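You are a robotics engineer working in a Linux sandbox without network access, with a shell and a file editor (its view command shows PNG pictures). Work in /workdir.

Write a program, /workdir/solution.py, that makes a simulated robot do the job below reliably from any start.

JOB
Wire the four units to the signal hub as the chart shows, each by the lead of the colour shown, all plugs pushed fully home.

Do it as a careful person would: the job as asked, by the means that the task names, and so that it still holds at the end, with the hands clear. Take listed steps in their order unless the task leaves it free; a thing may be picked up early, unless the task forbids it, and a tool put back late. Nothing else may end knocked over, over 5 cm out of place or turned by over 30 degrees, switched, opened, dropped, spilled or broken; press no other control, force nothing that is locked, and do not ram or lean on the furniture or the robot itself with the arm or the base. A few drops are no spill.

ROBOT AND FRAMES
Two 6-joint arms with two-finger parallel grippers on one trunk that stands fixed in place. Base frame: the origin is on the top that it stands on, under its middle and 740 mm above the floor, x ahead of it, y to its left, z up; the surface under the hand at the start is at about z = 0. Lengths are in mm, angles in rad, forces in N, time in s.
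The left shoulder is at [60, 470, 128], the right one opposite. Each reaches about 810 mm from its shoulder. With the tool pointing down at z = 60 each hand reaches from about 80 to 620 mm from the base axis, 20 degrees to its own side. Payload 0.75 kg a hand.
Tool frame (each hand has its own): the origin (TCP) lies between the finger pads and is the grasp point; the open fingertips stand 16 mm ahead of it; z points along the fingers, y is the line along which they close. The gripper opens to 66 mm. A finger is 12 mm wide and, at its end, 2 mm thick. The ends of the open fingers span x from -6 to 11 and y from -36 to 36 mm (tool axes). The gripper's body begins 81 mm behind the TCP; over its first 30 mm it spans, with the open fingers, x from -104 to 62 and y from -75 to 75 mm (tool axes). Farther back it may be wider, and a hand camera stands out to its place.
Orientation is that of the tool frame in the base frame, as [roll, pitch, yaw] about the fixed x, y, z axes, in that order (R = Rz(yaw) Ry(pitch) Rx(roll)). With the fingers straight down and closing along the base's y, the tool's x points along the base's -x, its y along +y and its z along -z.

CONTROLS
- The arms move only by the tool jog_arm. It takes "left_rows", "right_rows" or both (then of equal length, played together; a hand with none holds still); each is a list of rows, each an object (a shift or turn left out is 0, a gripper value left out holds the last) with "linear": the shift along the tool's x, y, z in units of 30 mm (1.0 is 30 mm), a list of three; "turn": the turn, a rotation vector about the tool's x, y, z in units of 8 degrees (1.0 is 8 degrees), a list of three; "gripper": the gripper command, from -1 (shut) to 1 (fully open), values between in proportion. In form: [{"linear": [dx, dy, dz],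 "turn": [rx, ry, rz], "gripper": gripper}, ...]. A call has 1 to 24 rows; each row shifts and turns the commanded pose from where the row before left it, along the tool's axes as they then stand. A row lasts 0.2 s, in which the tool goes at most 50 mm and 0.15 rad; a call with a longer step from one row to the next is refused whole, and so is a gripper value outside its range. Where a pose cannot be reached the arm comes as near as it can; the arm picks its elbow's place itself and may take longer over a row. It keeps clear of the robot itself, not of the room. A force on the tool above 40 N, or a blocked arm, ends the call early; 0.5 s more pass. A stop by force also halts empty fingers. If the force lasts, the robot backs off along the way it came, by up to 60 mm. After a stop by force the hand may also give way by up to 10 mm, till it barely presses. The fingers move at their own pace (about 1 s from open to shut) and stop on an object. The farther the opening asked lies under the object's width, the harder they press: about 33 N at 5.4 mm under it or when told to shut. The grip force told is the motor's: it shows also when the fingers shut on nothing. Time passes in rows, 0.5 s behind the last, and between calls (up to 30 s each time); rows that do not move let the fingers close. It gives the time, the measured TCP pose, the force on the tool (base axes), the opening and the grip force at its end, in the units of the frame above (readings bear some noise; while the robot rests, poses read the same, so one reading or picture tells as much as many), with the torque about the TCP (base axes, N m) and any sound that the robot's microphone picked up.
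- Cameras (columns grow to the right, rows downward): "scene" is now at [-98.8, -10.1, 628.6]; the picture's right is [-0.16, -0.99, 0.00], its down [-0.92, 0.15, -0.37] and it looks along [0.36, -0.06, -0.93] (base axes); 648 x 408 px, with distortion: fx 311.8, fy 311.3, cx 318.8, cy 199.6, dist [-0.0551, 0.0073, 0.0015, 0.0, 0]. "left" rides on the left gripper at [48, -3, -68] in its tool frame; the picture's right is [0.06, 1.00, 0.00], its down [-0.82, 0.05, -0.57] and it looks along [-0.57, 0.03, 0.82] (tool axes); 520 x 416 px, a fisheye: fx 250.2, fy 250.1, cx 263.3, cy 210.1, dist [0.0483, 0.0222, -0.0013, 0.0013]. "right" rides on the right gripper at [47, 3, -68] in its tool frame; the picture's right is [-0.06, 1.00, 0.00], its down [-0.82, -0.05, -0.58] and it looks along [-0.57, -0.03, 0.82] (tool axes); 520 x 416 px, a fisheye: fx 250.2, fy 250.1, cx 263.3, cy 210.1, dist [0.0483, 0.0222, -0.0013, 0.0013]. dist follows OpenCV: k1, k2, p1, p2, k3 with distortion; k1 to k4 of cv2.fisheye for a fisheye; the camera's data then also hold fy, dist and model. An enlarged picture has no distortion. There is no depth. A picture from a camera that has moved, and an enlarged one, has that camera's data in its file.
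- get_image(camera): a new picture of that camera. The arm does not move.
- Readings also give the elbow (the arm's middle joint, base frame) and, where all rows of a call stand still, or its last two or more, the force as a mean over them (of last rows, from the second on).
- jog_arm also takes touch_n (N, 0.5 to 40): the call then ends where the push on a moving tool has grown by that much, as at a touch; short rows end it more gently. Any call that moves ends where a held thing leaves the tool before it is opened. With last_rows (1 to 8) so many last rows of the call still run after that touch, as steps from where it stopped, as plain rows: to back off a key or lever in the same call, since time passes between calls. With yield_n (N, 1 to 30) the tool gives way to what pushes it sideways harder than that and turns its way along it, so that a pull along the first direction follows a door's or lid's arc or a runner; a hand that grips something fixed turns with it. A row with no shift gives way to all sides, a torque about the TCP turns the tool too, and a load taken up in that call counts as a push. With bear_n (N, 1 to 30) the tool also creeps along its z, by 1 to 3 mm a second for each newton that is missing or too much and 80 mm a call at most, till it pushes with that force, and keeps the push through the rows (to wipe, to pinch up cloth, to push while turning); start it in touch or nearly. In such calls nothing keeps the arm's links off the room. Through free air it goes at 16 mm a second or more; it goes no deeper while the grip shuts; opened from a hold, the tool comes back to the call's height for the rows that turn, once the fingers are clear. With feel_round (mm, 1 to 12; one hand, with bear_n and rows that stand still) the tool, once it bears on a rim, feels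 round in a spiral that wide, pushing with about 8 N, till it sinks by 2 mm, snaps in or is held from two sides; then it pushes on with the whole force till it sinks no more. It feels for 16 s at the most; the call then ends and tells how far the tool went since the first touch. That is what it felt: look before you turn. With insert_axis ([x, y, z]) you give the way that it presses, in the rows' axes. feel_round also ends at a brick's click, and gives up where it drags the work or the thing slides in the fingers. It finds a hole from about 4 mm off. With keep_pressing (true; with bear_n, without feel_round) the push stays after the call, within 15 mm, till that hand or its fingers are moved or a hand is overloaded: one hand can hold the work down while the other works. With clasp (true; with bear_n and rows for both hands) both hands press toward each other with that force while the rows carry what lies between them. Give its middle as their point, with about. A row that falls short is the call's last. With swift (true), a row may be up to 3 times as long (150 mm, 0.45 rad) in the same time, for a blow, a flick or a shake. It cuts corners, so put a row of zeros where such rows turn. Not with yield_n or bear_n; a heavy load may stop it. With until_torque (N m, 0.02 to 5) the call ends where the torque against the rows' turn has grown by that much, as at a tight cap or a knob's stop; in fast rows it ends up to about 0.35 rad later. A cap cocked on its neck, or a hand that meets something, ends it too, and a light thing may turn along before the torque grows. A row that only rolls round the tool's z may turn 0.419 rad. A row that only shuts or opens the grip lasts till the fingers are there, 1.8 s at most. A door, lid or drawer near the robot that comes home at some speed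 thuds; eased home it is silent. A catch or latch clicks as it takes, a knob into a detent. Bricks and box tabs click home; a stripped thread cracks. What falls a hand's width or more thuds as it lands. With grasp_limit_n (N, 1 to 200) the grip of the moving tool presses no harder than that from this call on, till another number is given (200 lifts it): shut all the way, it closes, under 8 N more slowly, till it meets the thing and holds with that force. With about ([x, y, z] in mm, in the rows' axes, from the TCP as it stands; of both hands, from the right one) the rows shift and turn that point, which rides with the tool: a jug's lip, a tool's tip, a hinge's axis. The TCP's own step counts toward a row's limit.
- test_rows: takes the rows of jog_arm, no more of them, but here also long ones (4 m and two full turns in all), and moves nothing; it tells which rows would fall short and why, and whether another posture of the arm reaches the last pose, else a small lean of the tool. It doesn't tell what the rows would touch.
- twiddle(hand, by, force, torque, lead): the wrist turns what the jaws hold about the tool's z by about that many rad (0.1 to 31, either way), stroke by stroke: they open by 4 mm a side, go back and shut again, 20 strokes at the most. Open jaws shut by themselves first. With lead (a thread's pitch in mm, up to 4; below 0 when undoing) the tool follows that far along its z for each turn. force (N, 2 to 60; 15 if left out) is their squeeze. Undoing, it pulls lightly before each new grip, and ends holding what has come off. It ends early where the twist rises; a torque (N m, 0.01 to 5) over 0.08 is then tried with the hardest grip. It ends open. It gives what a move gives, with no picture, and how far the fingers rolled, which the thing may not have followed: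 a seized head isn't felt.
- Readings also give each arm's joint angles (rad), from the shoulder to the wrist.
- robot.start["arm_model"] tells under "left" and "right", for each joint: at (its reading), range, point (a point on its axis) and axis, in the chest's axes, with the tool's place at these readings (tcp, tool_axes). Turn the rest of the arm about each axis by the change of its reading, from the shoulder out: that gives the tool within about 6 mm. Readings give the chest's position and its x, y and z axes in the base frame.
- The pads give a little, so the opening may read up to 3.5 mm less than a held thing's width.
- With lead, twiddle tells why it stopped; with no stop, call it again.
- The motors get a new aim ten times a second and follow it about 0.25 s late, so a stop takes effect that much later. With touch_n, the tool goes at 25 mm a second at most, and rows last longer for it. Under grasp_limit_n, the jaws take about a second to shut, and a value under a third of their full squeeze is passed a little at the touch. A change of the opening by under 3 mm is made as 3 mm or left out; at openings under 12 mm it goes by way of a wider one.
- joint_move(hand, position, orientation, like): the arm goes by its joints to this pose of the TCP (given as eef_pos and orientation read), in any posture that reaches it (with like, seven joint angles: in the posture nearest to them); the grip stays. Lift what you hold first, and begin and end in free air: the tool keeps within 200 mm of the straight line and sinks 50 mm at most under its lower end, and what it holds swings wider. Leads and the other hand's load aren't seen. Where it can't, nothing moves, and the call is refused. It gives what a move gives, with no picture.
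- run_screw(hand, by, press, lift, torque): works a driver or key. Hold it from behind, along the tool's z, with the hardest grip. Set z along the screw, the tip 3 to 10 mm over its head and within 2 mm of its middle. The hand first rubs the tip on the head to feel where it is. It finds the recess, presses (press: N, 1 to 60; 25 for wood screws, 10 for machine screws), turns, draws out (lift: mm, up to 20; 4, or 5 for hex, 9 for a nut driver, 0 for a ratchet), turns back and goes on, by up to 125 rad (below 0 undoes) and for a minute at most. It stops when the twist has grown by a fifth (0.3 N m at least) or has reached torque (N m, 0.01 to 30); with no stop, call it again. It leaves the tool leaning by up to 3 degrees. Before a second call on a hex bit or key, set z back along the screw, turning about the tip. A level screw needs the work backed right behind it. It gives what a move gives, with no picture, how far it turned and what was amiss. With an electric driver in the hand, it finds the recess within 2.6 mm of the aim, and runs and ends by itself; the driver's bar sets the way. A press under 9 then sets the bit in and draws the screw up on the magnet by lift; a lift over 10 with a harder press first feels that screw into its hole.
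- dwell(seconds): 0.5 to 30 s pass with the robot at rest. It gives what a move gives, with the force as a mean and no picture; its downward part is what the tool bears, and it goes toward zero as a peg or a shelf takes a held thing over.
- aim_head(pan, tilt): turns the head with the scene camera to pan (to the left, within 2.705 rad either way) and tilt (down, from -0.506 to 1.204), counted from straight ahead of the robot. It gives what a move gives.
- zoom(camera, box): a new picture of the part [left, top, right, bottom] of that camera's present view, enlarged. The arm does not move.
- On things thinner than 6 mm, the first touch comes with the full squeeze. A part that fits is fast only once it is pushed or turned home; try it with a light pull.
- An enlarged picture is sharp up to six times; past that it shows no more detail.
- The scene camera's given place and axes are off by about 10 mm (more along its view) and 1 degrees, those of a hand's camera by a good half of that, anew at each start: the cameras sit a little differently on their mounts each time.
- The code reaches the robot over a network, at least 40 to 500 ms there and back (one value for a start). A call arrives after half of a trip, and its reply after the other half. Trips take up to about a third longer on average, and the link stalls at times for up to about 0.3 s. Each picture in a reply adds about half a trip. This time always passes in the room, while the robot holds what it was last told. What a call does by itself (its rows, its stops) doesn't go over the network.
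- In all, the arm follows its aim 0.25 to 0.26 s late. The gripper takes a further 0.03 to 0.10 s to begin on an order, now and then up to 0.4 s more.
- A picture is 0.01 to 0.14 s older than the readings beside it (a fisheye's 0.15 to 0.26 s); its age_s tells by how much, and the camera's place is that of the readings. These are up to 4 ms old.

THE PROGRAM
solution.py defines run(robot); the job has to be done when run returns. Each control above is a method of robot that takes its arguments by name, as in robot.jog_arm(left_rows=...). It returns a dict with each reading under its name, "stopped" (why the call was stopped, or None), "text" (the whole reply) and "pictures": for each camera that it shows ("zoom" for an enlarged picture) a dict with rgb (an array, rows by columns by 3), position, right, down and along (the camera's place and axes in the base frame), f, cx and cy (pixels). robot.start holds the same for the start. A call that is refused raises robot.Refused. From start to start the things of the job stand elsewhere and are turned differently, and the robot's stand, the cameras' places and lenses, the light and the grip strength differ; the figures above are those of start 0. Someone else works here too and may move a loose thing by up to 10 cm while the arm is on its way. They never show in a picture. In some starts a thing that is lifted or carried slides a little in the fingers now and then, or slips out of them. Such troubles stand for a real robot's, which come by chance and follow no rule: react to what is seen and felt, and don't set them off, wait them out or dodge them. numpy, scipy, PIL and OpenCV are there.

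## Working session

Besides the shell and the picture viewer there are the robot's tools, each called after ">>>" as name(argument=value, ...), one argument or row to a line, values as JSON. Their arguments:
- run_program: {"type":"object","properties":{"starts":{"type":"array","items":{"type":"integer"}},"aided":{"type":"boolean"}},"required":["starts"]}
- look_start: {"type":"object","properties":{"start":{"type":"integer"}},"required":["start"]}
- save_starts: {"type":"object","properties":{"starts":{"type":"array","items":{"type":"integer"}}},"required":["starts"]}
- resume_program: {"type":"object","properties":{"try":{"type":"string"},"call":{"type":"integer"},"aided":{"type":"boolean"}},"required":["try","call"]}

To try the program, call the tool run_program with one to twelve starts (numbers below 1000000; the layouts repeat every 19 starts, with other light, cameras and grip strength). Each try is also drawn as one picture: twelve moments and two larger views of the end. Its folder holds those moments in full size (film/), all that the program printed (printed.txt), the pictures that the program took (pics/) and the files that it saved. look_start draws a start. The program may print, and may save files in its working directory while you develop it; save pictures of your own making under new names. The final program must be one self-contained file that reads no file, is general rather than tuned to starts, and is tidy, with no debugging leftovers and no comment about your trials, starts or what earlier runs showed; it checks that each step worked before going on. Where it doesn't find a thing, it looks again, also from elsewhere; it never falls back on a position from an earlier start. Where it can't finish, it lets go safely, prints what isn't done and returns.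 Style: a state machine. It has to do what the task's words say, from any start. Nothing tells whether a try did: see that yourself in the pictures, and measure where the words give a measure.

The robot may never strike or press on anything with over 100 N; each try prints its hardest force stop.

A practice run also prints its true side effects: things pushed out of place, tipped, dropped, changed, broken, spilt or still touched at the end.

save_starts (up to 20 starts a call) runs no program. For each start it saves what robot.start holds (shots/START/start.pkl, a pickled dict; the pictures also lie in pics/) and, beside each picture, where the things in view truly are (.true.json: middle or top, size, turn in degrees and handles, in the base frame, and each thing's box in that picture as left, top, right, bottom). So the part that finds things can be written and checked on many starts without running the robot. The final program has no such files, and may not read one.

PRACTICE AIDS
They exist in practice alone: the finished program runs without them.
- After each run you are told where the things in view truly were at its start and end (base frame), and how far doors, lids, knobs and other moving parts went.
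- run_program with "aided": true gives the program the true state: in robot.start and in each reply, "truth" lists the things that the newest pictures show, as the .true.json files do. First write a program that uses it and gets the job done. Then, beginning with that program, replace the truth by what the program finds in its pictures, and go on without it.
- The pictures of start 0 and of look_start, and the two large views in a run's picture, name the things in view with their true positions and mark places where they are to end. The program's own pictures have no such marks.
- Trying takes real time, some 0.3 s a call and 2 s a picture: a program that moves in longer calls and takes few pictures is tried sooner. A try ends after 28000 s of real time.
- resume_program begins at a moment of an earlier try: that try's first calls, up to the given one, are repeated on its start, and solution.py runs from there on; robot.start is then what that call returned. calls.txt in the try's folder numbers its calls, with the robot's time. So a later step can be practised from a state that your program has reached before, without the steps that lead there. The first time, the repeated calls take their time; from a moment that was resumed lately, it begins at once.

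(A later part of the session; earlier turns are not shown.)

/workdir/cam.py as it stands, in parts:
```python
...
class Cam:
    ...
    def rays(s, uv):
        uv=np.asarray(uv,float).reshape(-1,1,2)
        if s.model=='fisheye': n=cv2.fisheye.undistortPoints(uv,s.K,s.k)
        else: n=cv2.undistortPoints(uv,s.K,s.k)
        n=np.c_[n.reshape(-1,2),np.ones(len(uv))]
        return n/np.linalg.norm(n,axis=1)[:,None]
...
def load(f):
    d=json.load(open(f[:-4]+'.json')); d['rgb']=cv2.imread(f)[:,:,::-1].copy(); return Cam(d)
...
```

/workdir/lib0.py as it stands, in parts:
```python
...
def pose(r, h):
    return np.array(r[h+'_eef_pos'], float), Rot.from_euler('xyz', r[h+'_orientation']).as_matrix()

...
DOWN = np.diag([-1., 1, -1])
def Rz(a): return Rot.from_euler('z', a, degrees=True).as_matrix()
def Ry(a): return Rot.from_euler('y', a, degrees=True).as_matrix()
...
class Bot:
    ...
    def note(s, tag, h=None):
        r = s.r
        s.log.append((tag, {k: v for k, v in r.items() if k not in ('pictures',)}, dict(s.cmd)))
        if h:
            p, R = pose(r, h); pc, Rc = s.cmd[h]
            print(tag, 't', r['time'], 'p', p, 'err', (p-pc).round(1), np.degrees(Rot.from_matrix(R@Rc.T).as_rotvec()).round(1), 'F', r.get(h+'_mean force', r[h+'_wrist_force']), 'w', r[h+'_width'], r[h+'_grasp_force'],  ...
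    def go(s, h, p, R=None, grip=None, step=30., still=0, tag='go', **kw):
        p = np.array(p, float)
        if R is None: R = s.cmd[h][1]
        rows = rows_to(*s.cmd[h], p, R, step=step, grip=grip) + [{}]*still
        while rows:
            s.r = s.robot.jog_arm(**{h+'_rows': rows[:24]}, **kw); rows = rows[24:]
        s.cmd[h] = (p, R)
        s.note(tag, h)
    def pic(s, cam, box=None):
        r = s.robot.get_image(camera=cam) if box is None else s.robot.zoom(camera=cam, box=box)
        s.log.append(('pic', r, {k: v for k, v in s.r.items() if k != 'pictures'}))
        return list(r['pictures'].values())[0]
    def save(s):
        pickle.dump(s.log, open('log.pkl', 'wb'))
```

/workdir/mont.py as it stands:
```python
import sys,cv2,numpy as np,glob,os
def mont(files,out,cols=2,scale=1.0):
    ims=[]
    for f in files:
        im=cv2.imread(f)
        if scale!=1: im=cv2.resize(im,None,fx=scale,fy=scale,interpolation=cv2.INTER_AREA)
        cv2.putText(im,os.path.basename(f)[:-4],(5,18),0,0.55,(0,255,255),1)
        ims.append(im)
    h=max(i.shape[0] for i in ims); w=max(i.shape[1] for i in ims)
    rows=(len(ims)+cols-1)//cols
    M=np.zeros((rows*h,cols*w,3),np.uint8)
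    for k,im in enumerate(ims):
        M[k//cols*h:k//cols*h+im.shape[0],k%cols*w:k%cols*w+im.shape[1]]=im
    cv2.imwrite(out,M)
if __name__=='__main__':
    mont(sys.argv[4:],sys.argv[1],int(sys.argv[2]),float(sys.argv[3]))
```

View /workdir/tmp/m.png

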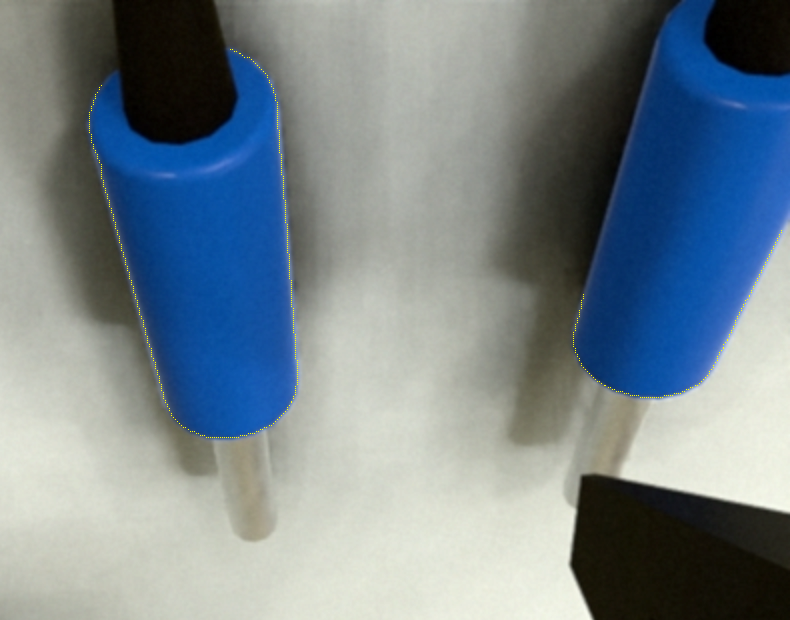

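```bash
cd /workdir; cat lib0.py > solution.py; cat >> solution.py <<'EOF'
def run(robot):
    b = Bot(robot)
    b.go('left', [280,330,260], DOWN)
    T = Ry(-25) @ DOWN
    b.go('right', [300,-20,200], T)
    p=np.array([345,0,70.])
    b.go('right', p, T); b.pic('right',[130,40,390,248])
    for ax in (1,2,0):
        for d in [1.5]*4+[-1.5]*6:
            p=p.copy(); p[ax]+=d
            b.go('right', p, T, tag='s%d%+.1f'%(ax,d)); b.pic('right',[130,40,390,248])
    for i in range(3):
        b.r=robot.dwell(seconds=2); b.note('dwell','right'); b.pic('right',[130,40,390,248])
    b.save()
EOF
```

```text
(no output)
```

>>> run_program(
  starts=[1],
)

```text
start 1: the program ran to its end; ended at 38 s after 70 calls; force stops 0; side effects: none; picture: runs/005_start1/film.png
truly, at the start (base frame, mm): yellow jack lead middle [127.0, -172.0, 3.0]; yellow jack plug middle [179.0, -20.0, 8.0], turned -16.0 degrees; yellow jack plug middle [218.0, -40.0, 8.0], turned -21.0 degrees; red jack lead middle [207.0, 310.0, 3.0]; red jack plug middle [164.0, 154.0, 8.0], turned 169.0 degrees; red jack plug middle [208.0, 149.0, 8.0], turned -3.0 degrees; blue jack lead middle [323.0, -293.0, 3.0]; blue jack plug middle [300.0, -134.0, 8.0], turned 174.0 degrees; blue jack plug middle [344.0, -134.0, 8.0], turned 158.0 degrees; green jack lead middle [313.0, 345.0, 3.0]; green jack plug middle [330.0, 185.0, 8.0], turned -178.0 degrees; green jack plug middle [373.0, 196.0, 8.0], turned 17.0 degrees; wiring chart middle [595.0, 71.0, 133.0], turned -91.0 degrees
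truly, at the end (base frame, mm): yellow jack lead middle [127.0, -172.0, 3.0]; yellow jack plug middle [179.0, -20.0, 8.0], turned -16.0 degrees; yellow jack plug middle [218.0, -40.0, 8.0], turned -21.0 degrees; red jack lead middle [207.0, 310.0, 3.0]; red jack plug middle [164.0, 154.0, 8.0], turned 169.0 degrees; red jack plug middle [208.0, 149.0, 8.0], turned -3.0 degrees; blue jack lead middle [323.0, -293.0, 3.0]; blue jack plug middle [300.0, -134.0, 8.0], turned 174.0 degrees; blue jack plug middle [344.0, -134.0, 8.0], turned 158.0 degrees; green jack lead middle [313.0, 345.0, 3.0]; green jack plug middle [330.0, 185.0, 8.0], turned -178.0 degrees; green jack plug middle [373.0, 196.0, 8.0], turned 17.0 degrees; wiring chart middle [595.0, 71.0, 133.0], turned -91.0 degrees; output hub middle [300.0, 625.0, 25.0], turned -90.0 degrees; large bearing middle [215.0, 670.0, 5.0], turned 180.0 degrees
.5   1.1 -10.5] [-1.2  0.5 -0.2] F [5.5, 14.0, -1.0] w 65.9 0.0 
s2+1.5 t 14.0 p [344.4  -1.8  60.5] err [ -0.6   1.2 -11. ] [-1.1  0.4 -0.1] F [6.2, 13.8, -2.3] w 65.9 0.0 
s2+1.5 t 14.8 p [344.4  -1.8  61. ] err [ -0.6   1.2 -12. ] [-1.   0.4 -0. ] F [5.3, 11.6, -3.9] w 65.9 0.2 
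s2+1.5 t 15.7 p [344.4  -2.4  61.9] err [ -0.6   0.6 -12.6] [-1.1  0.4 -0.2] F [3.5, 8.5, -4.6] w 65.9 0.1 
s2+1.5 t 16.5 p [344.2  -3.4  62.9] err [ -0.8  -0.4 -13.1] [-1.3  0.4 -0.3] F [3.4, 7.0, -5.0] w 65.9 0.1 
s2-1.5 t 17.4 p [344.3  -3.4  63.4] err [ -0.7  -0.4 -11.1] [-1.2  0.4 -0.3] F [1.9, 4.8, -3.5] w 65.9 0.0 
s2-1.5 t 18.2 p [344.3  -2.8  63.9] err [-0.7  0.2 -9.1] [-1.1  0.4 -0.2] F [4.9, 13.8, -1.0] w 65.9 0.0 
s2-1.5 t 19.1 p [344.3  -2.7  64. ] err [-0.7  0.3 -7.5] [-1.   0.4 -0.2] F [1.6, 6.2, -1.3] w 65.9 0.2 
s2-1.5 t 19.9 p [344.7  -2.   64. ] err [-0.3  1.  -6. ] [-0.8  0.3 -0.2] F [4.0, 10.6, 0.0] w 65.9 0.1 
s2-1.5 t 20.7 p [344.7  -1.6  63.6] err [-0.3  1.4 -4.9] [-0.7  0.3 -0.1] F [4.6, 10.8, 0.7] w 65.9 0.0 
s2-1.5 t 21.6 p [344.9  -1.2  63.5] err [-0.1  1.8 -3.5] [-0.4  0.2 -0.1] F [3.5, 9.9, 0.9] w 65.9 0.0 
s0+1.5 t 22.4 p [346.   -2.4  62.7] err [-0.5  0.6 -4.3] [-0.6  0.2 -0.3] F [1.6, 6.3, 0.0] w 65.9 0.0 
s0+1.5 t 23.3 p [346.8  -3.   62.7] err [-1.2  0.  -4.3] [-0.6  0.2 -0.3] F [1.4, 5.0, 0.2] w 65.9 0.0 
s0+1.5 t 24.1 p [347.9  -3.5  62.7] err [-1.6 -0.5 -4.3] [-0.6  0.2 -0.2] F [-2.4, -4.9, -1.4] w 65.9 0.0 
s0+1.5 t 25.0 p [350.4  -2.8  64.7] err [-0.6  0.2 -2.3] [-0.3  0.1 -0.3] F [-4.0, -9.0, -0.5] w 65.9 0.1 
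s0-1.5 t 25.8 p [350.4  -2.7  64.8] err [ 0.9  0.3 -2.2] [-0.3  0.1 -0.3] F [-0.2, -0.2, -0.8] w 65.9 0.0 
s0-1.5 t 26.7 p [350.4  -2.7  64.8] err [ 2.4  0.3 -2.2] [-0.3  0.1 -0.3] F [1.3, 0.5, 0.2] w 65.9 0.0 
s0-1.5 t 27.5 p [349.4  -2.6  64.7] err [ 2.9  0.4 -2.3] [-0.3  0.1 -0.2] F [2.2, 5.6, 0.5] w 65.9 0.0 
s0-1.5 t 28.4 p [347.6  -1.6  64.8] err [ 2.6  1.4 -2.2] [-0.3  0.1 -0.2] F [3.4, 6.3, 0.0] w 65.9 0.0 
s0-1.5 t 29.2 p [346.1  -2.   63.2] err [ 2.6  1.  -3.8] [-0.4  0.2 -0.3] F [4.1, 9.0, 0.6] w 65.9 0.1 
s0-1.5 t 30.1 p [344.1  -2.   62.2] err [ 2.1  1.  -4.8] [-0.4  0.2 -0.3] F [3.7, 8.8, 0.6] w 65.9 0.1 
dwell t 32.7 p [343.7  -2.5  61.6] err [ 1.7  0.5 -5.4] [-0.6  0.2 -0.3] F [4.24, 9.49, 0.29] w 65.9 0.1 
dwell t 35.3 p [343.5  -2.6  61.6] err [ 1.5  0.4 -5.4] [-0.6  0.2 -0.3] F [3.53, 8.15, -0.03] w 65.9 0.0 
dwell t 38.0 p [343.4  -2.7  61.7] err [ 1.4  0.3 -5.3] [-0.7  0.2 -0.3] F [3.15, 6.78, 0.02] w 65.9 0.1
```

```bash
cd /workdir; cat > a1.py <<'EOF'
from cam import *
log=pickle.load(open('runs/005_start1/log.pkl','rb'))
def blobs(rgb):
    g=cv2.GaussianBlur(rgb.astype(np.float32).mean(2),(0,0),1)
    bg=cv2.morphologyEx(g,cv2.MORPH_CLOSE,np.ones((41,41)))
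    m=(g<0.5*bg).astype(np.uint8)
    n,lab,st,ce=cv2.connectedComponentsWithStats(m)
    out=[]
    for i in range(1,n):
        x,y,w,h,a=st[i]
        if 60<a<900 and a>0.68*w*h and 0.6<w/h<1.6: out.append(ce[i])
    return np.array(out)
prev=None
for e in log:
    if e[0]!='pic':
        tag=e[0]; cmd=e[2]['right'][0]; continue
    cam=Cam(e[1]['pictures']['zoom']); r=e[2]
    B=blobs(cam.rgb)
    if prev is None:
        print(B); prev=B[np.argmin(np.abs(B[:,0]-200))]
    prev=B[np.argmin(np.linalg.norm(B-prev,axis=1))]
    d=cam.rays(prev)[0]@cam.R.T; X=cam.p+d*(410-cam.p[0])/d[0]
    print(tag,cmd,np.array(r['right_eef_pos'])-cmd,np.array(r['right_joint angles'])[[0,1,3,4,5,6]]*1000,X[1:], np.array(r['right_wrist_force']))
EOF
python3 a1.py
```

```text
[[364.26 354.61]
 [252.63 366.67]]
go [345.   0.  70.] [-0.2 -0.   2.1] [1168.  623. 1230. -440. 1150. 1323.] [-8.82 21.07] [-2.6 -4.9  2.1]
s1+1.5 [345.    1.5  70. ] [-0.2 -1.5  0.7] [1168.  627. 1229. -440. 1150. 1323.] [-8.48 24.45] [-4.2 -9.9  1.5]
s1+1.5 [345.   3.  70.] [ 0.7 -1.1  0.5] [1168.  632. 1220. -440. 1150. 1325.] [-8.31 24.49] [ -4.  -12.5  -1.4]
s1+1.5 [345.    4.5  70. ] [ 1.  -1.4  0.5] [1168.  637. 1213. -440. 1154. 1325.] [-8.23 24.74] [ -5.2 -12.8  -0.4]
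s1+1.5 [345.   6.  70.] [ 1.  -1.1  0.5] [1169.  642. 1201. -440. 1159. 1325.] [-8.17 24.81] [ -5.3 -12.2  -1. ]
s1-1.5 [345.    4.5  70. ] [1.1 0.5 0.6] [1169.  642. 1201. -440. 1159. 1325.] [-8.48 25.01] [-2.6 -7.7  0.8]
s1-1.5 [345.   3.  70.] [1.1 1.9 0.3] [1169.  642. 1201. -440. 1159. 1325.] [-8.63 24.72] [3.5 6.7 2.2]
s1-1.5 [345.    1.5  70. ] [ 0.1  1.8 -2.9] [1169.  642. 1211. -440. 1154. 1325.] [-8.56 24.27] [3.  8.3 2.4]
s1-1.5 [345.   0.  70.] [-0.8  1.3 -6.3] [1169.  642. 1223. -440. 1150. 1325.] [-8.58 24.23] [ 4.8 11.4  0. ]
s1-1.5 [345.   -1.5  70. ] [-1.1  1.7 -7.7] [1169.  642. 1229. -442. 1148. 1325.] [-8.23 24.5 ] [ 4.9 13.2 -0.2]
s1-1.5 [345.  -3.  70.] [ -0.5   1.1 -10.5] [1168.  642. 1237. -442. 1143. 1325.] [-8.46 24.43] [ 5.5 14.  -1. ]
s2+1.5 [345.   -3.   71.5] [ -0.6   1.2 -11. ] [1168.  641. 1239. -442. 1141. 1325.] [-8.32 24.65] [ 6.2 13.8 -2.3]
s2+1.5 [345.  -3.  73.] [ -0.6   1.2 -12. ] [1168.  639. 1239. -442. 1141. 1325.] [-8.3  24.63] [ 5.3 11.6 -3.9]
s2+1.5 [345.   -3.   74.5] [ -0.6   0.6 -12.6] [1168.  637. 1239. -442. 1145. 1325.] [-8.26 24.66] [ 3.5  8.5 -4.6]
s2+1.5 [345.  -3.  76.] [ -0.8  -0.4 -13.1] [1168.  635. 1239. -442. 1150. 1325.] [-7.94 25.31] [ 3.4  7.  -5. ]
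s2-1.5 [345.   -3.   74.5] [ -0.7  -0.4 -11.1] [1168.  634. 1239. -442. 1150. 1325.] [-8.24 24.21] [ 1.9  4.8 -3.5]
s2-1.5 [345.  -3.  73.] [-0.7  0.2 -9.1] [1168.  634. 1239. -442. 1148. 1325.] [-8.3  24.26] [ 4.9 13.8 -1. ]
s2-1.5 [345.   -3.   71.5] [-0.7  0.3 -7.5] [1168.  634. 1239. -442. 1148. 1325.] [-8.45 24.13] [ 1.6  6.2 -1.3]
s2-1.5 [345.  -3.  70.] [-0.3  1.  -6. ] [1168.  634. 1239. -442. 1143. 1326.] [-8.55 24.55] [ 4.  10.6  0. ]
s2-1.5 [345.   -3.   68.5] [-0.3  1.4 -4.9] [1168.  634. 1241. -442. 1140. 1328.] [-7.94 24.49] [ 4.6 10.8  0.7]
s2-1.5 [345.  -3.  67.] [-0.1  1.8 -3.5] [1168.  634. 1243. -443. 1134. 1330.] [-8.28 24.19] [3.5 9.9 0.9]
s0+1.5 [346.5  -3.   67. ] [-0.5  0.6 -4.3] [1164.  632. 1246. -443. 1133. 1330.] [-8.85 24.92] [1.6 6.3 0. ]
s0+1.5 [348.  -3.  67.] [-1.2  0.  -4.3] [1162.  632. 1246. -443. 1133. 1330.] [-8.42 24.52] [1.4 5.  0.2]
s0+1.5 [349.5  -3.   67. ] [-1.6 -0.5 -4.3] [1161.  632. 1246. -443. 1133. 1326.] [-8.52 24.64] [-2.4 -4.9 -1.4]
s0+1.5 [351.  -3.  67.] [-0.6  0.2 -2.3] [1157.  632. 1239. -443. 1133. 1321.] [-8.61 25.  ] [-4.  -9.  -0.5]
s0-1.5 [349.5  -3.   67. ] [ 0.9  0.3 -2.2] [1157.  632. 1239. -443. 1133. 1321.] [-8.51 24.7 ] [-0.2 -0.2 -0.8]
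s0-1.5 [348.  -3.  67.] [ 2.4  0.3 -2.2] [1157.  632. 1239. -443. 1133. 1321.] [-8.54 24.76] [1.3 0.5 0.2]
s0-1.5 [346.5  -3.   67. ] [ 2.9  0.4 -2.3] [1159.  632. 1239. -443. 1133. 1325.] [-8.66 24.72] [2.2 5.6 0.5]
s0-1.5 [345.  -3.  67.] [ 2.6  1.4 -2.2] [1162.  632. 1239. -443. 1133. 1326.] [-8.41 24.37] [3.4 6.3 0. ]
s0-1.5 [343.5  -3.   67. ] [ 2.6  1.  -3.8] [1164.  632. 1244. -443. 1133. 1332.] [-8.32 24.43] [4.1 9.  0.6]
s0-1.5 [342.  -3.  67.] [ 2.1  1.  -4.8] [1168.  632. 1248. -443. 1133. 1335.] [-7.7  24.04] [3.7 8.8 0.6]
dwell [342.  -3.  67.] [ 1.7  0.5 -5.4] [1168.  632. 1251. -445. 1133. 1337.] [-7.91 24.39] [3.5 8.1 0. ]
dwell [342.  -3.  67.] [ 1.5  0.4 -5.4] [1168.  630. 1253. -445. 1133. 1337.] [-8.18 24.48] [ 3.   7.5 -0.6]
dwell [342.  -3.  67.] [ 1.4  0.3 -5.3] [1168.  630. 1253. -445. 1131. 1337.] [-8.34 24.54] [ 2.5  6.6 -0.9]
```

```bash
cd /workdir; cat > kin.py <<'EOF'
import numpy as np
from scipy.spatial.transform import Rotation as Rot
J6=[0,1,3,4,5,6]
def rodr(a,t):
    K=np.array([[0,-a[2],a[1]],[a[2],0,-a[0]],[-a[1],a[0],0]])
    return np.eye(3)+np.sin(t)*K+(1-np.cos(t))*K@K
class Kin:
    def __init__(s,start,h):
        m=start['arm_model'][h]; o=np.array([0,0,128.])
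        s.q0=np.array(m['at'])[J6]; s.pt=np.array(m['point'])[J6]+o; s.ax=np.array(m['axis'])[J6]
        s.ax/=np.linalg.norm(s.ax,axis=1)[:,None]
        s.p0=np.array(m['tcp'])+o; s.R0=Rot.from_matrix(np.array(m['tool_axes']).T).as_matrix()
        s.rng=np.array(m['range'])[J6]
    def fk(s,q,jac=False):
        R=np.eye(3); t=np.zeros(3); A=[];P=[]
        for i in range(6):
            A.append(R@s.ax[i]); P.append(R@s.pt[i]+t)
            Ri=rodr(s.ax[i],q[i]-s.q0[i]); t=t+R@(s.pt[i]-Ri@s.pt[i]); R=R@Ri
        p=R@s.p0+t; R=R@s.R0
        if not jac: return p,R
        A=np.array(A);P=np.array(P)
        return p,R,np.vstack([np.cross(A,p-P).T,A.T]),P
    def ik(s,p,R,q):
        q=np.array(q,float)
        for _ in range(40):
            p1,R1,J,_=s.fk(q,True)
            e=np.r_[p-p1,Rot.from_matrix(R@R1.T).as_rotvec()]
            d=np.linalg.solve(J,e); m=np.abs(d).max()
            q+=d*min(1,0.3/(m+1e-12))
            if m<1e-7: break
        return q
EOF
cat > a2.py <<'EOF'
from cam import *; from kin import *; from lib0 import pose
st=pickle.load(open('shots/1/start.pkl','rb')); K=Kin(st,'right')
for run in('004','005'):
  log=pickle.load(open(f'runs/{run}_start1/log.pkl','rb'))
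  qp=None
  for e in log[1:]:
    if e[0]=='pic': continue
    r=e[1]; q=np.array(r['right_joint angles'])[J6]; p,R=pose(r,'right')
    p1,R1,J,_=K.fk(q,True); qi=K.ik(p,R,q); qc=K.ik(*e[2]['right'],q)
    tau=(J*np.array([1e-3]*3+[1]*3)[:,None]).T@np.r_[r['right_wrist_force'],r['right_moment']]
    print(e[0],(p1-p).round(1),'dq',((qi-(qp if qp is not None else qi))*1e3).round().astype(int),'lag',((qc-qi)*1e3).round().astype(int),'tau',tau.round(2))
    qp=qi
EOF
python3 a2.py
```

```text
go [-0.1  0.1  0.5] dq [0 0 0 0 0 0] lag [ -1   4  -1  -6 -11   5] tau [-1.49  0.45  2.96  0.4   2.53  0.03]
go [ 0.5 -0.3 -0. ] dq [ -48  269 -176  -12 -103   17] lag [ -1   6 -10  -2  -6  -2] tau [-1.88  0.99  3.56  0.46  3.08  0.05]
go [-0.7  0.1 -0.2] dq [ -71  120  -14  -20 -131    8] lag [ 0 -3  6  0 -7  0] tau [-1.12  1.02  3.2   0.59  2.46  0.09]
go [-0.7  0.4 -0. ] dq [ 0  1 -2 -2  1  3] lag [ 0 -4  8  2 -8 -2] tau [-1.09 -0.18  2.41  0.35  2.3   0.04]
go [0.4 0.1 0.7] dq [ -72 -260  503  -77 -223   99] lag [ -3 -22   5   1  -4  -4] tau [ 1.    0.52 -2.96 -0.33 -2.02  0.06]
go [-0.  -0.   0.3] dq [-136 -267  421  -99 -197   38] lag [ -2 -16  13  -4  -7   1] tau [ 1.28  0.16 -2.89 -0.27 -1.61  0.07]
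go [-0.1  0.1  0.3] dq [-196 -218  305  -81 -174  -45] lag [ -5  -6   1  -3  -4 -14] tau [ 0.44  0.44 -2.08 -0.18 -0.93  0.1 ]
go [-0.5 -0.1 -0.3] dq [ -118   143  -292  1644   167 -2922] lag [  4  10 -11  -3   6  -3] tau [ 0.48  0.43  2.82 -0.37  1.22  0.09]
go [-0.3  0.1 -0.3] dq [   7   87   25  110  -82 -145] lag [-4  6  7  1  1 -4] tau [-0.39 -1.95 -1.8   0.21 -0.14 -0.09]
go [-0.1 -0.2  0.7] dq [0 0 0 0 0 0] lag [ -1   1   6  -6 -15   8] tau [-1.28  1.05  3.34  0.24  2.62  0.01]
go [-0.1  0.   0.2] dq [ -71  207   92  -34 -305   71] lag [ -1   0   7   1 -11   0] tau [-0.28 -0.58  1.04  0.15  1.29  0.02]
s1+1.5 [-0.1  0.  -0.3] dq [ 0  3 -1  1  1  0] lag [ 0  2  0  0 -8 -1] tau [-0.91 -0.09  2.48  0.21  2.19  0.03]
s1+1.5 [-0.2  0.1  0.1] dq [ 0  6 -9  0  0  0] lag [ 2  1  0  0 -3 -1] tau [-1.58  1.27  3.66  0.24  2.35  0.02]
s1+1.5 [-0.  -0.5 -0.5] dq [ 0  4 -7  1  2 -1] lag [ 3  2 -2  0 -1 -1] tau [-1.08  0.77  3.52  0.35  2.43  0.01]
s1+1.5 [ 0.4 -0.3  0.5] dq [  2   6 -11  -2   5   1] lag [ 2  1 -1  2 -2 -3] tau [-0.88  1.03  3.53  0.38  2.32  0.02]
s1-1.5 [ 0.3 -0.4  0.4] dq [ 0 -1  2  1 -3  0] lag [ 1 -3  7  1 -4 -1] tau [-0.95 -0.1   1.74  0.07  1.46  0.04]
s1-1.5 [ 0.3 -0.3  0.7] dq [ 0  1 -2 -1  2  0] lag [  0 -10  18   1 -10  -1] tau [ 0.18 -1.38 -2.42 -0.41 -1.23 -0.03]
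s1-1.5 [ 0.5 -0.2  0.8] dq [ 0  0 11  1 -5  0] lag [ -1 -14  16  -1  -9  -1] tau [ 0.83 -1.56 -2.82 -0.19 -1.5   0.01]
s1-1.5 [ 0.3 -0.3  0.4] dq [ 0  0 10 -1 -3  1] lag [ -3 -20  15  -1 -11  -1] tau [ 0.84 -0.51 -3.04 -0.15 -2.13  0.03]
s1-1.5 [ 0.4 -0.4  0.1] dq [-1 -1  6  1 -2 -1] lag [ -3 -24  18  -2 -13   1] tau [ 1.33 -0.55 -3.47 -0.13 -2.49  0.01]
s1-1.5 [-0.4  0.4  0.5] dq [-2  0  9 -2 -5  1] lag [ -2 -29  18  -1 -12   0] tau [ 1.29 -0.22 -3.52 -0.12 -2.67  0.  ]
s2+1.5 [-0.4  0.2 -0.6] dq [ 0 -3  2  0 -2 -1] lag [ -2 -28  14   0  -7  -1] tau [ 1.01  0.16 -3.46 -0.16 -2.97  0.04]
s2+1.5 [-0.3  0.3  0. ] dq [ 0 -2  2  1 -2 -1] lag [ -2 -28  10   0  -1  -2] tau [ 0.89  1.03 -2.47 -0.02 -2.67  0.03]
s2+1.5 [-0.4  0.3  0.1] dq [ 0  0 -2  0  6  1] lag [ -2 -29  10   1  -4  -5] tau [ 0.87  1.64 -1.29  0.18 -2.    0.02]
s2+1.5 [-0.4  0.4  0.1] dq [ 0 -2  1 -1  5  1] lag [ -2 -28   6   3  -5  -7] tau [ 0.45  1.93 -0.8   0.15 -1.7   0.06]
s2-1.5 [-0.5  0.5  0.2] dq [ 0 -2  1  1 -2 -1] lag [ -2 -25   7   1  -7  -5] tau [ 0.45  1.49 -0.36  0.19 -1.02  0.05]
s2-1.5 [-0.4  0.3 -0.3] dq [ 0  0 -3  1  1 -2] lag [ -2 -24  12   0 -11  -1] tau [ 1.53 -0.1  -3.34 -0.06 -2.57 -0.02]
s2-1.5 [-0.4  0.2 -0.4] dq [ 0 -1  2  0 -2  0] lag [ -2 -21  13  -1 -12   1] tau [ 0.93  0.54 -1.06  0.16 -1.01 -0.02]
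s2-1.5 [-0.6  0.5 -0.3] dq [ 0  0  0 -1 -4  2] lag [ -2 -20  16  -1 -12   1] tau [ 1.   -0.41 -2.75 -0.09 -1.9   0.01]
s2-1.5 [-0.7  0.1 -0.5] dq [ 0  0  2  1 -4  0] lag [ -2 -18  16  -2 -11   2] tau [ 0.77 -0.87 -3.14 -0.19 -2.02  0.04]
s2-1.5 [-0.7  0.4 -0.8] dq [ 0 -1  2 -2 -5  3] lag [ -2 -15  16  -1 -10   1] tau [ 1.02 -0.89 -2.85 -0.07 -1.79  0.04]
s0+1.5 [-0.1 -0.   0.1] dq [-2  0  2 -1 -1  1] lag [ -2 -14  10   0  -9  -3] tau [ 0.89 -0.18 -1.51  0.09 -1.01  0.06]
s0+1.5 [0.  0.  0.1] dq [-2 -1  1  0 -1  0] lag [ -3 -11   6   1  -8  -6] tau [ 0.63 -0.22 -1.24  0.08 -0.78  0.06]
s0+1.5 [-0.6  0.2  0.1] dq [-2 -1  1  0 -2 -4] lag [-3 -8  1  1 -5 -6] tau [-0.39  1.19  2.    0.31  1.19  0.07]
s0+1.5 [-0.5  0.1  0.3] dq [-4  1 -9  1  2 -5] lag [-2 -7  6  1 -6 -4] tau [-0.71  0.8   2.72  0.29  1.83  0.02]
s0-1.5 [-0.5  0.   0.2] dq [ 0  0 -1  0  1  0] lag [  1 -10  10   0  -7  -1] tau [ 0.04  0.5   0.37  0.06  0.11 -0.02]
s0-1.5 [-0.5  0.   0.2] dq [0 0 0 0 0 0] lag [  3 -12  14   0  -8   3] tau [-0.39 -0.3  -0.46 -0.17 -0.31 -0.  ]
s0-1.5 [-0.4  0.5  0.3] dq [ 2 -2  3  0 -2  2] lag [  4 -12  14  -1  -6   4] tau [ 0.54 -0.59 -1.72 -0.06 -1.13  0.03]
s0-1.5 [-0.   0.4  0.2] dq [ 4  1 -1  0  2  3] lag [  3 -15  20  -1  -9   4] tau [ 0.26 -0.54 -2.02 -0.17 -1.49  0.02]
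s0-1.5 [0.  0.1 0.3] dq [ 2  0  5  0 -1  4] lag [  4 -17  18  -2  -8   3] tau [ 0.61 -0.84 -2.75 -0.22 -1.82  0.01]
s0-1.5 [-0.3  0.2 -0. ] dq [ 4 -1  5 -2 -1  6] lag [  3 -18  17  -1  -7   1] tau [ 0.7  -0.8  -2.64 -0.2  -1.72  0.01]
dwell [ 0.1 -0.1 -0.2] dq [ 1  0  2 -1  0  2] lag [  2 -18  14   0  -7  -1] tau [ 0.55 -0.39 -2.22 -0.12 -1.51  0.03]
dwell [ 0.1 -0.4  0.2] dq [ 0 -1  1  0  0  0] lag [  2 -17  13   0  -7  -1] tau [ 0.65 -0.06 -1.87 -0.05 -1.41  0.02]
dwell [0.3 0.1 0.2] dq [ 0  0 -1  0  2 -1] lag [  1 -18  14   0  -9  -1] tau [ 0.64  0.15 -1.51  0.01 -1.24  0.01]
```

```bash
cd /workdir; cat lib0.py kin.py > solution.py; cat >> solution.py <<'EOF'
def run(robot):
    b = Bot(robot)
    b.note=lambda tag,h=None: b.log.append((tag,{k: v for k, v in b.r.items() if k not in ('pictures','truth')},dict(b.cmd)))
    K=Kin(robot.start,'right')
    b.go('left', [280,330,260], DOWN)
    T = Ry(-25) @ DOWN
    b.go('right', [300,-20,200], T)
    for p in ([345,0,90.],[345,-280,90.]):
        b.go('right', p, T)
        q=K.ik(*b.cmd['right'],np.array(b.r['right_joint angles'])[J6])
        s=np.array([.5,1,1,.5,1,.6])*1e-3
        for d in [5]*10+[-5]*16+[5]*16+[-20]*4+[20]*4+[-40,-40,40,40,-60,60,0,0,0]:
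            q=q+d*s
            b.go('right',*K.fk(q),tag='ramp')
    b.save()
EOF
```

```text
(no output)
```

>>> run_program(
  starts=[1,2],
  aided=true,
)

```text
start 1: the program ran to its end; ended at 101 s after 122 calls; force stops 0; side effects: none; picture: runs/006_start1/film.png
truly, at the start (base frame, mm): yellow jack lead middle [127.0, -172.0, 3.0]; yellow jack plug middle [179.0, -20.0, 8.0], turned -16.0 degrees; yellow jack plug middle [218.0, -40.0, 8.0], turned -21.0 degrees; red jack lead middle [207.0, 310.0, 3.0]; red jack plug middle [164.0, 154.0, 8.0], turned 169.0 degrees; red jack plug middle [208.0, 149.0, 8.0], turned -3.0 degrees; blue jack lead middle [323.0, -293.0, 3.0]; blue jack plug middle [300.0, -134.0, 8.0], turned 174.0 degrees; blue jack plug middle [344.0, -134.0, 8.0], turned 158.0 degrees; green jack lead middle [313.0, 345.0, 3.0]; green jack plug middle [330.0, 185.0, 8.0], turned -178.0 degrees; green jack plug middle [373.0, 196.0, 8.0], turned 17.0 degrees; wiring chart middle [595.0, 71.0, 133.0], turned -91.0 degrees
truly, at the end (base frame, mm): yellow jack lead middle [127.0, -172.0, 3.0]; yellow jack plug middle [179.0, -20.0, 8.0], turned -16.0 degrees; yellow jack plug middle [218.0, -40.0, 8.0], turned -21.0 degrees; red jack lead middle [207.0, 310.0, 3.0]; red jack plug middle [164.0, 154.0, 8.0], turned 169.0 degrees; red jack plug middle [208.0, 149.0, 8.0], turned -3.0 degrees; blue jack lead middle [323.0, -293.0, 3.0]; blue jack plug middle [300.0, -134.0, 8.0], turned 174.0 degrees; blue jack plug middle [344.0, -134.0, 8.0], turned 158.0 degrees; green jack lead middle [313.0, 345.0, 3.0]; green jack plug middle [330.0, 185.0, 8.0], turned -178.0 degrees; green jack plug middle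 [373.0, 196.0, 8.0], turned 17.0 degrees; output hub middle [300.0, 625.0, 25.0], turned -90.0 degrees; large bearing middle [215.0, 670.0, 5.0], turned 180.0 degrees; wiring chart middle [595.0, 71.0, 133.0], turned -91.0 degrees

start 2: the program ran to its end; ended at 115 s after 122 calls; force stops 0; side effects: none; picture: runs/006_start2/film.png
truly, at the start (base frame, mm): yellow jack lead middle [97.0, -169.0, 3.0]; yellow jack plug middle [144.0, -15.0, 8.0], turned -14.0 degrees; yellow jack plug middle [184.0, -34.0, 8.0], turned -19.0 degrees; red jack lead middle [242.0, 214.0, 5.0]; red jack plug middle [139.0, 96.0, 7.0], turned -28.0 degrees; red jack plug middle [172.0, 65.0, 7.0], turned -33.0 degrees; blue jack lead middle [361.0, -180.0, 3.0]; blue jack plug middle [283.0, -49.0, 8.0], turned -146.0 degrees; blue jack plug middle [318.0, -23.0, 8.0], turned 176.0 degrees; green jack lead middle [219.0, 211.0, 4.0]; green jack plug middle [280.0, 63.0, 7.0], turned 29.0 degrees; green jack plug middle [320.0, 85.0, 7.0], turned 31.0 degrees; wiring chart middle [600.0, -11.0, 133.0], turned -91.0 degrees
truly, at the end (base frame, mm): yellow jack lead middle [97.0, -169.0, 3.0]; yellow jack plug middle [144.0, -15.0, 8.0], turned -14.0 degrees; yellow jack plug middle [184.0, -34.0, 8.0], turned -19.0 degrees; red jack lead middle [242.0, 214.0, 5.0]; red jack plug middle [139.0, 96.0, 7.0], turned -28.0 degrees; red jack plug middle [172.0, 65.0, 7.0], turned -33.0 degrees; blue jack lead middle [361.0, -180.0, 3.0]; blue jack plug middle [283.0, -49.0, 8.0], turned -146.0 degrees; blue jack plug middle [318.0, -23.0, 8.0], turned 176.0 degrees; green jack lead middle [219.0, 211.0, 4.0]; green jack plug middle [280.0, 63.0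, 7.0], turned 29.0 degrees; green jack plug middle [320.0, 85.0, 7.0], turned 31.0 degrees; output hub middle [300.0, 625.0, 25.0], turned -90.0 degrees; wiring chart middle [600.0, -11.0, 133.0], turned -91.0 degrees; large bearing middle [215.0, 670.0, 5.0], turned 180.0 degrees
```

```bash
cd /workdir; ls runs; python3 -c "import matplotlib" ; cat > plot.py <<'EOF'
import cv2,numpy as np
def plot(series,w=420,h=240,title='',line=True):
    im=np.full((h,w,3),255,np.uint8)
    X=np.concatenate([s[0] for s in series]);Y=np.concatenate([s[1] for s in series])
    x0,x1,y0,y1=X.min(),X.max(),Y.min(),Y.max()
    f=lambda x,y:(int(40+(x-x0)/(x1-x0+1e-9)*(w-50)),int(h-20-(y-y0)/(y1-y0+1e-9)*(h-40)))
    cols=[(200,0,0),(0,0,220),(0,150,0),(0,140,200),(160,0,160),(0,0,0)]
    if y0<0<y1: cv2.line(im,f(x0,0),f(x1,0),(200,200,200))
    for k,(x,y) in enumerate(series):
        P=[f(a,b) for a,b in zip(x,y)]
        for i,p in enumerate(P):
            cv2.circle(im,p,2,cols[k%6],-1)
            if i and line: cv2.line(im,P[i-1],p,cols[k%6],1)
    for t,p in(('%.1f'%y1,(0,22)),('%.1f'%y0,(0,h-20)),('%.1f'%x0,(40,h-4)),('%.1f'%x1,(w-50,h-4)),(title,(100,12))): cv2.putText(im,t,p,0,0.4,(0,0,0))
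    return im
EOF
cat > a3.py <<'EOF'
from cam import *; from kin import *; from lib0 import pose; from plot import plot
rows=[]
for run,s in(('006',1),('007',2)):
  st=pickle.load(open(f'shots/{s}/start.pkl','rb')); K=Kin(st,'right')
  log=pickle.load(open(f'runs/{run}_start{s}/log.pkl','rb'))
  Q=[];C=[]
  for e in log:
    if e[0]!='ramp': continue
    r=e[1]; q=np.array(r['right_joint angles'])[J6]; p,R=pose(r,'right')
    Q.append(K.ik(p,R,q)); C.append(K.ik(*e[2]['right'],q))
  Q=np.array(Q)*1e3;C=np.array(C)*1e3; n=len(Q)//2
  ims=[plot([(np.arange(n),(C-Q)[k*n:k*n+n,j]) for k in(0,1)],title=f'start{s} lag j{j+1}') for j in range(6)]
  rows+=[np.hstack(ims[:3]),np.hstack(ims[3:])]
cv2.imwrite('tmp/m.png',np.vstack(rows))
EOF
python3 a3.py
```

```text
002_start1
003_start1
004_start1
005_start1
006_start1
006_start2Traceback (most recent call last):
  File "<string>", line 1, in <module>
    import matplotlib
ModuleNotFoundError: No module named 'matplotlib'
Traceback (most recent call last):
  File "/workdir/a3.py", line 5, in <module>
    log=pickle.load(open(f'runs/{run}_start{s}/log.pkl','rb'))
                    ~~~~^^^^^^^^^^^^^^^^^^^^^^^^^^^^^^^^^^^^^
FileNotFoundError: [Errno 2] No such file or directory: 'runs/007_start2/log.pkl'
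```

View /workdir/tmp/m.png

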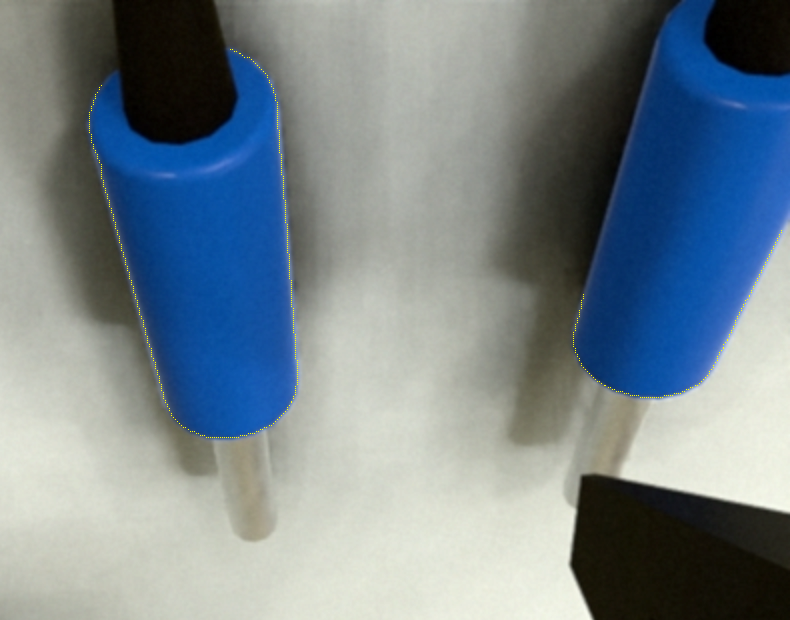

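```bash
cd /workdir; sed -i "s/('007',2)/('006',2)/" a3.py; python3 a3.py
```

```text
(no output)
```

View /workdir/tmp/m.png

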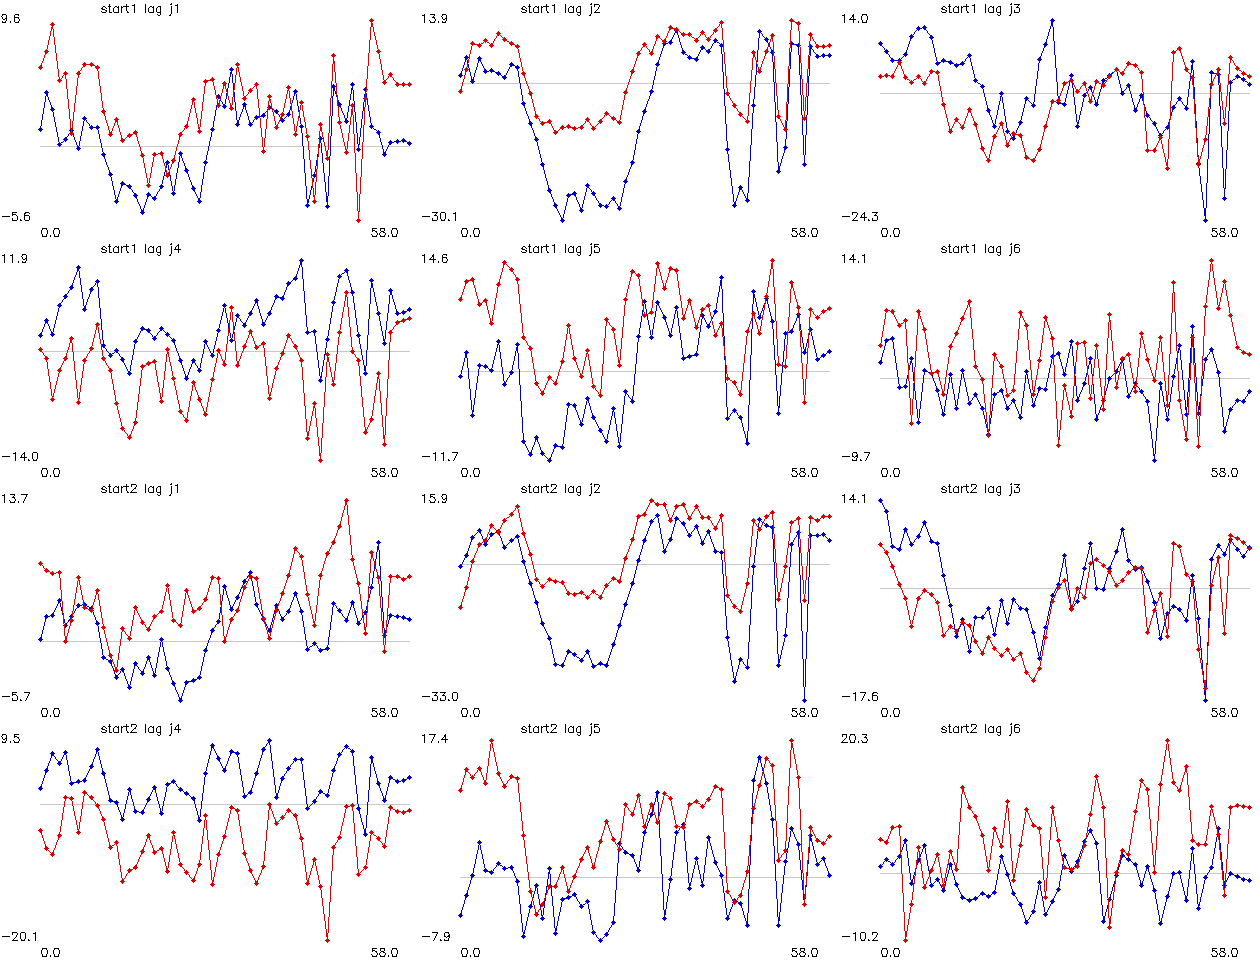

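```bash
cd /workdir; cat lib0.py kin.py > solution.py; cat >> solution.py <<'EOF'
def run(robot):
    b = Bot(robot)
    b.go('right', [250,-150,140], DOWN, still=3)
    b.go('left', [250,200,200], Rz(-90)@Ry(-55)@DOWN, still=3)
    b.pic('left'); b.pic('left',[170,20,360,210])
    b.go('left', [250,200,200], grip=1, still=3)
    b.go('right', [250,-150,140], Rz(90)@DOWN, grip=-1+2*26/66, still=5)
    b.pic('left'); b.pic('left',[170,20,360,210])
    b.go('left', [250,200,120], Rz(-90)@Ry(-80)@DOWN, still=3)
    b.pic('left'); b.pic('left',[170,0,360,190])
    b.go('right', [250,-150,140], DOWN, still=5)
    b.pic('left'); b.pic('left',[170,0,360,190])
    b.save()
EOF
```

```text
(no output)
```

>>> run_program(
  starts=[1],
  aided=true,
)

```text
start 1: the program ran to its end; ended at 18 s after 14 calls; force stops 0; side effects: none; picture: runs/007_start1/film.png
truly, at the start (base frame, mm): yellow jack lead middle [127.0, -172.0, 3.0]; yellow jack plug middle [179.0, -20.0, 8.0], turned -16.0 degrees; yellow jack plug middle [218.0, -40.0, 8.0], turned -21.0 degrees; red jack lead middle [207.0, 310.0, 3.0]; red jack plug middle [164.0, 154.0, 8.0], turned 169.0 degrees; red jack plug middle [208.0, 149.0, 8.0], turned -3.0 degrees; blue jack lead middle [323.0, -293.0, 3.0]; blue jack plug middle [300.0, -134.0, 8.0], turned 174.0 degrees; blue jack plug middle [344.0, -134.0, 8.0], turned 158.0 degrees; green jack lead middle [313.0, 345.0, 3.0]; green jack plug middle [330.0, 185.0, 8.0], turned -178.0 degrees; green jack plug middle [373.0, 196.0, 8.0], turned 17.0 degrees; wiring chart middle [595.0, 71.0, 133.0], turned -91.0 degrees
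truly, at the end (base frame, mm): yellow jack lead middle [127.0, -172.0, 3.0]; yellow jack plug middle [179.0, -20.0, 8.0], turned -16.0 degrees; yellow jack plug middle [218.0, -40.0, 8.0], turned -21.0 degrees; red jack lead middle [207.0, 310.0, 3.0]; red jack plug middle [164.0, 154.0, 8.0], turned 169.0 degrees; red jack plug middle [208.0, 149.0, 8.0], turned -3.0 degrees; blue jack lead middle [323.0, -293.0, 3.0]; blue jack plug middle [300.0, -134.0, 8.0], turned 174.0 degrees; blue jack plug middle [344.0, -134.0, 8.0], turned 158.0 degrees; green jack lead middle [313.0, 345.0, 3.0]; green jack plug middle [330.0, 185.0, 8.0], turned -178.0 degrees; green jack plug middle [373.0, 196.0, 8.0], turned 17.0 degrees; wiring chart middle [595.0, 71.0, 133.0], turned -91.0 degrees; output hub middle [300.0, 625.0, 25.0], turned -90.0 degrees
go t 2.2 p [ 250.2 -148.   138.4] err [ 0.2  2.  -1.6] [-0.7  0.2 -0.1] F [5.62, 8.95, 1.01] w 65.9 0.0 
go t 6.1 p [250.8 199.6 203.3] err [ 0.8 -0.4  3.3] [-0.3 -0.6 -0.1] F [-0.18, -1.18, 3.31] w 65.9 0.0 
go t 7.6 p [250.6 199.6 203. ] err [ 0.6 -0.4  3. ] [-0.3 -0.6 -0.1] F [-0.43, -1.04, 3.06] w 65.9 0.0 
go t 11.8 p [ 250.6 -149.1  137.3] err [ 0.6  0.9 -2.7] [-0.5 -0.1 -0.3] F [4.04, 5.98, 1.24] w 26.0 0.0 
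go t 13.9 p [250.3 198.4 124.1] err [ 0.3 -1.6  4.1] [-0.5 -0.6 -0.6] F [1.32, -1.18, 3.43] w 65.9 0.1 
go t 18.2 p [ 250.8 -149.3  137.4] err [ 0.8  0.7 -2.6] [-0.3 -0.   0.1] F [2.54, 3.96, -0.76] w 26.0 0.0
```

```bash
cd /workdir; python3 mont.py tmp/m.png 4 0.75 $(ls runs/007_start1/pics/*.png | grep -v 000_ )
```

```text
(no output)
```

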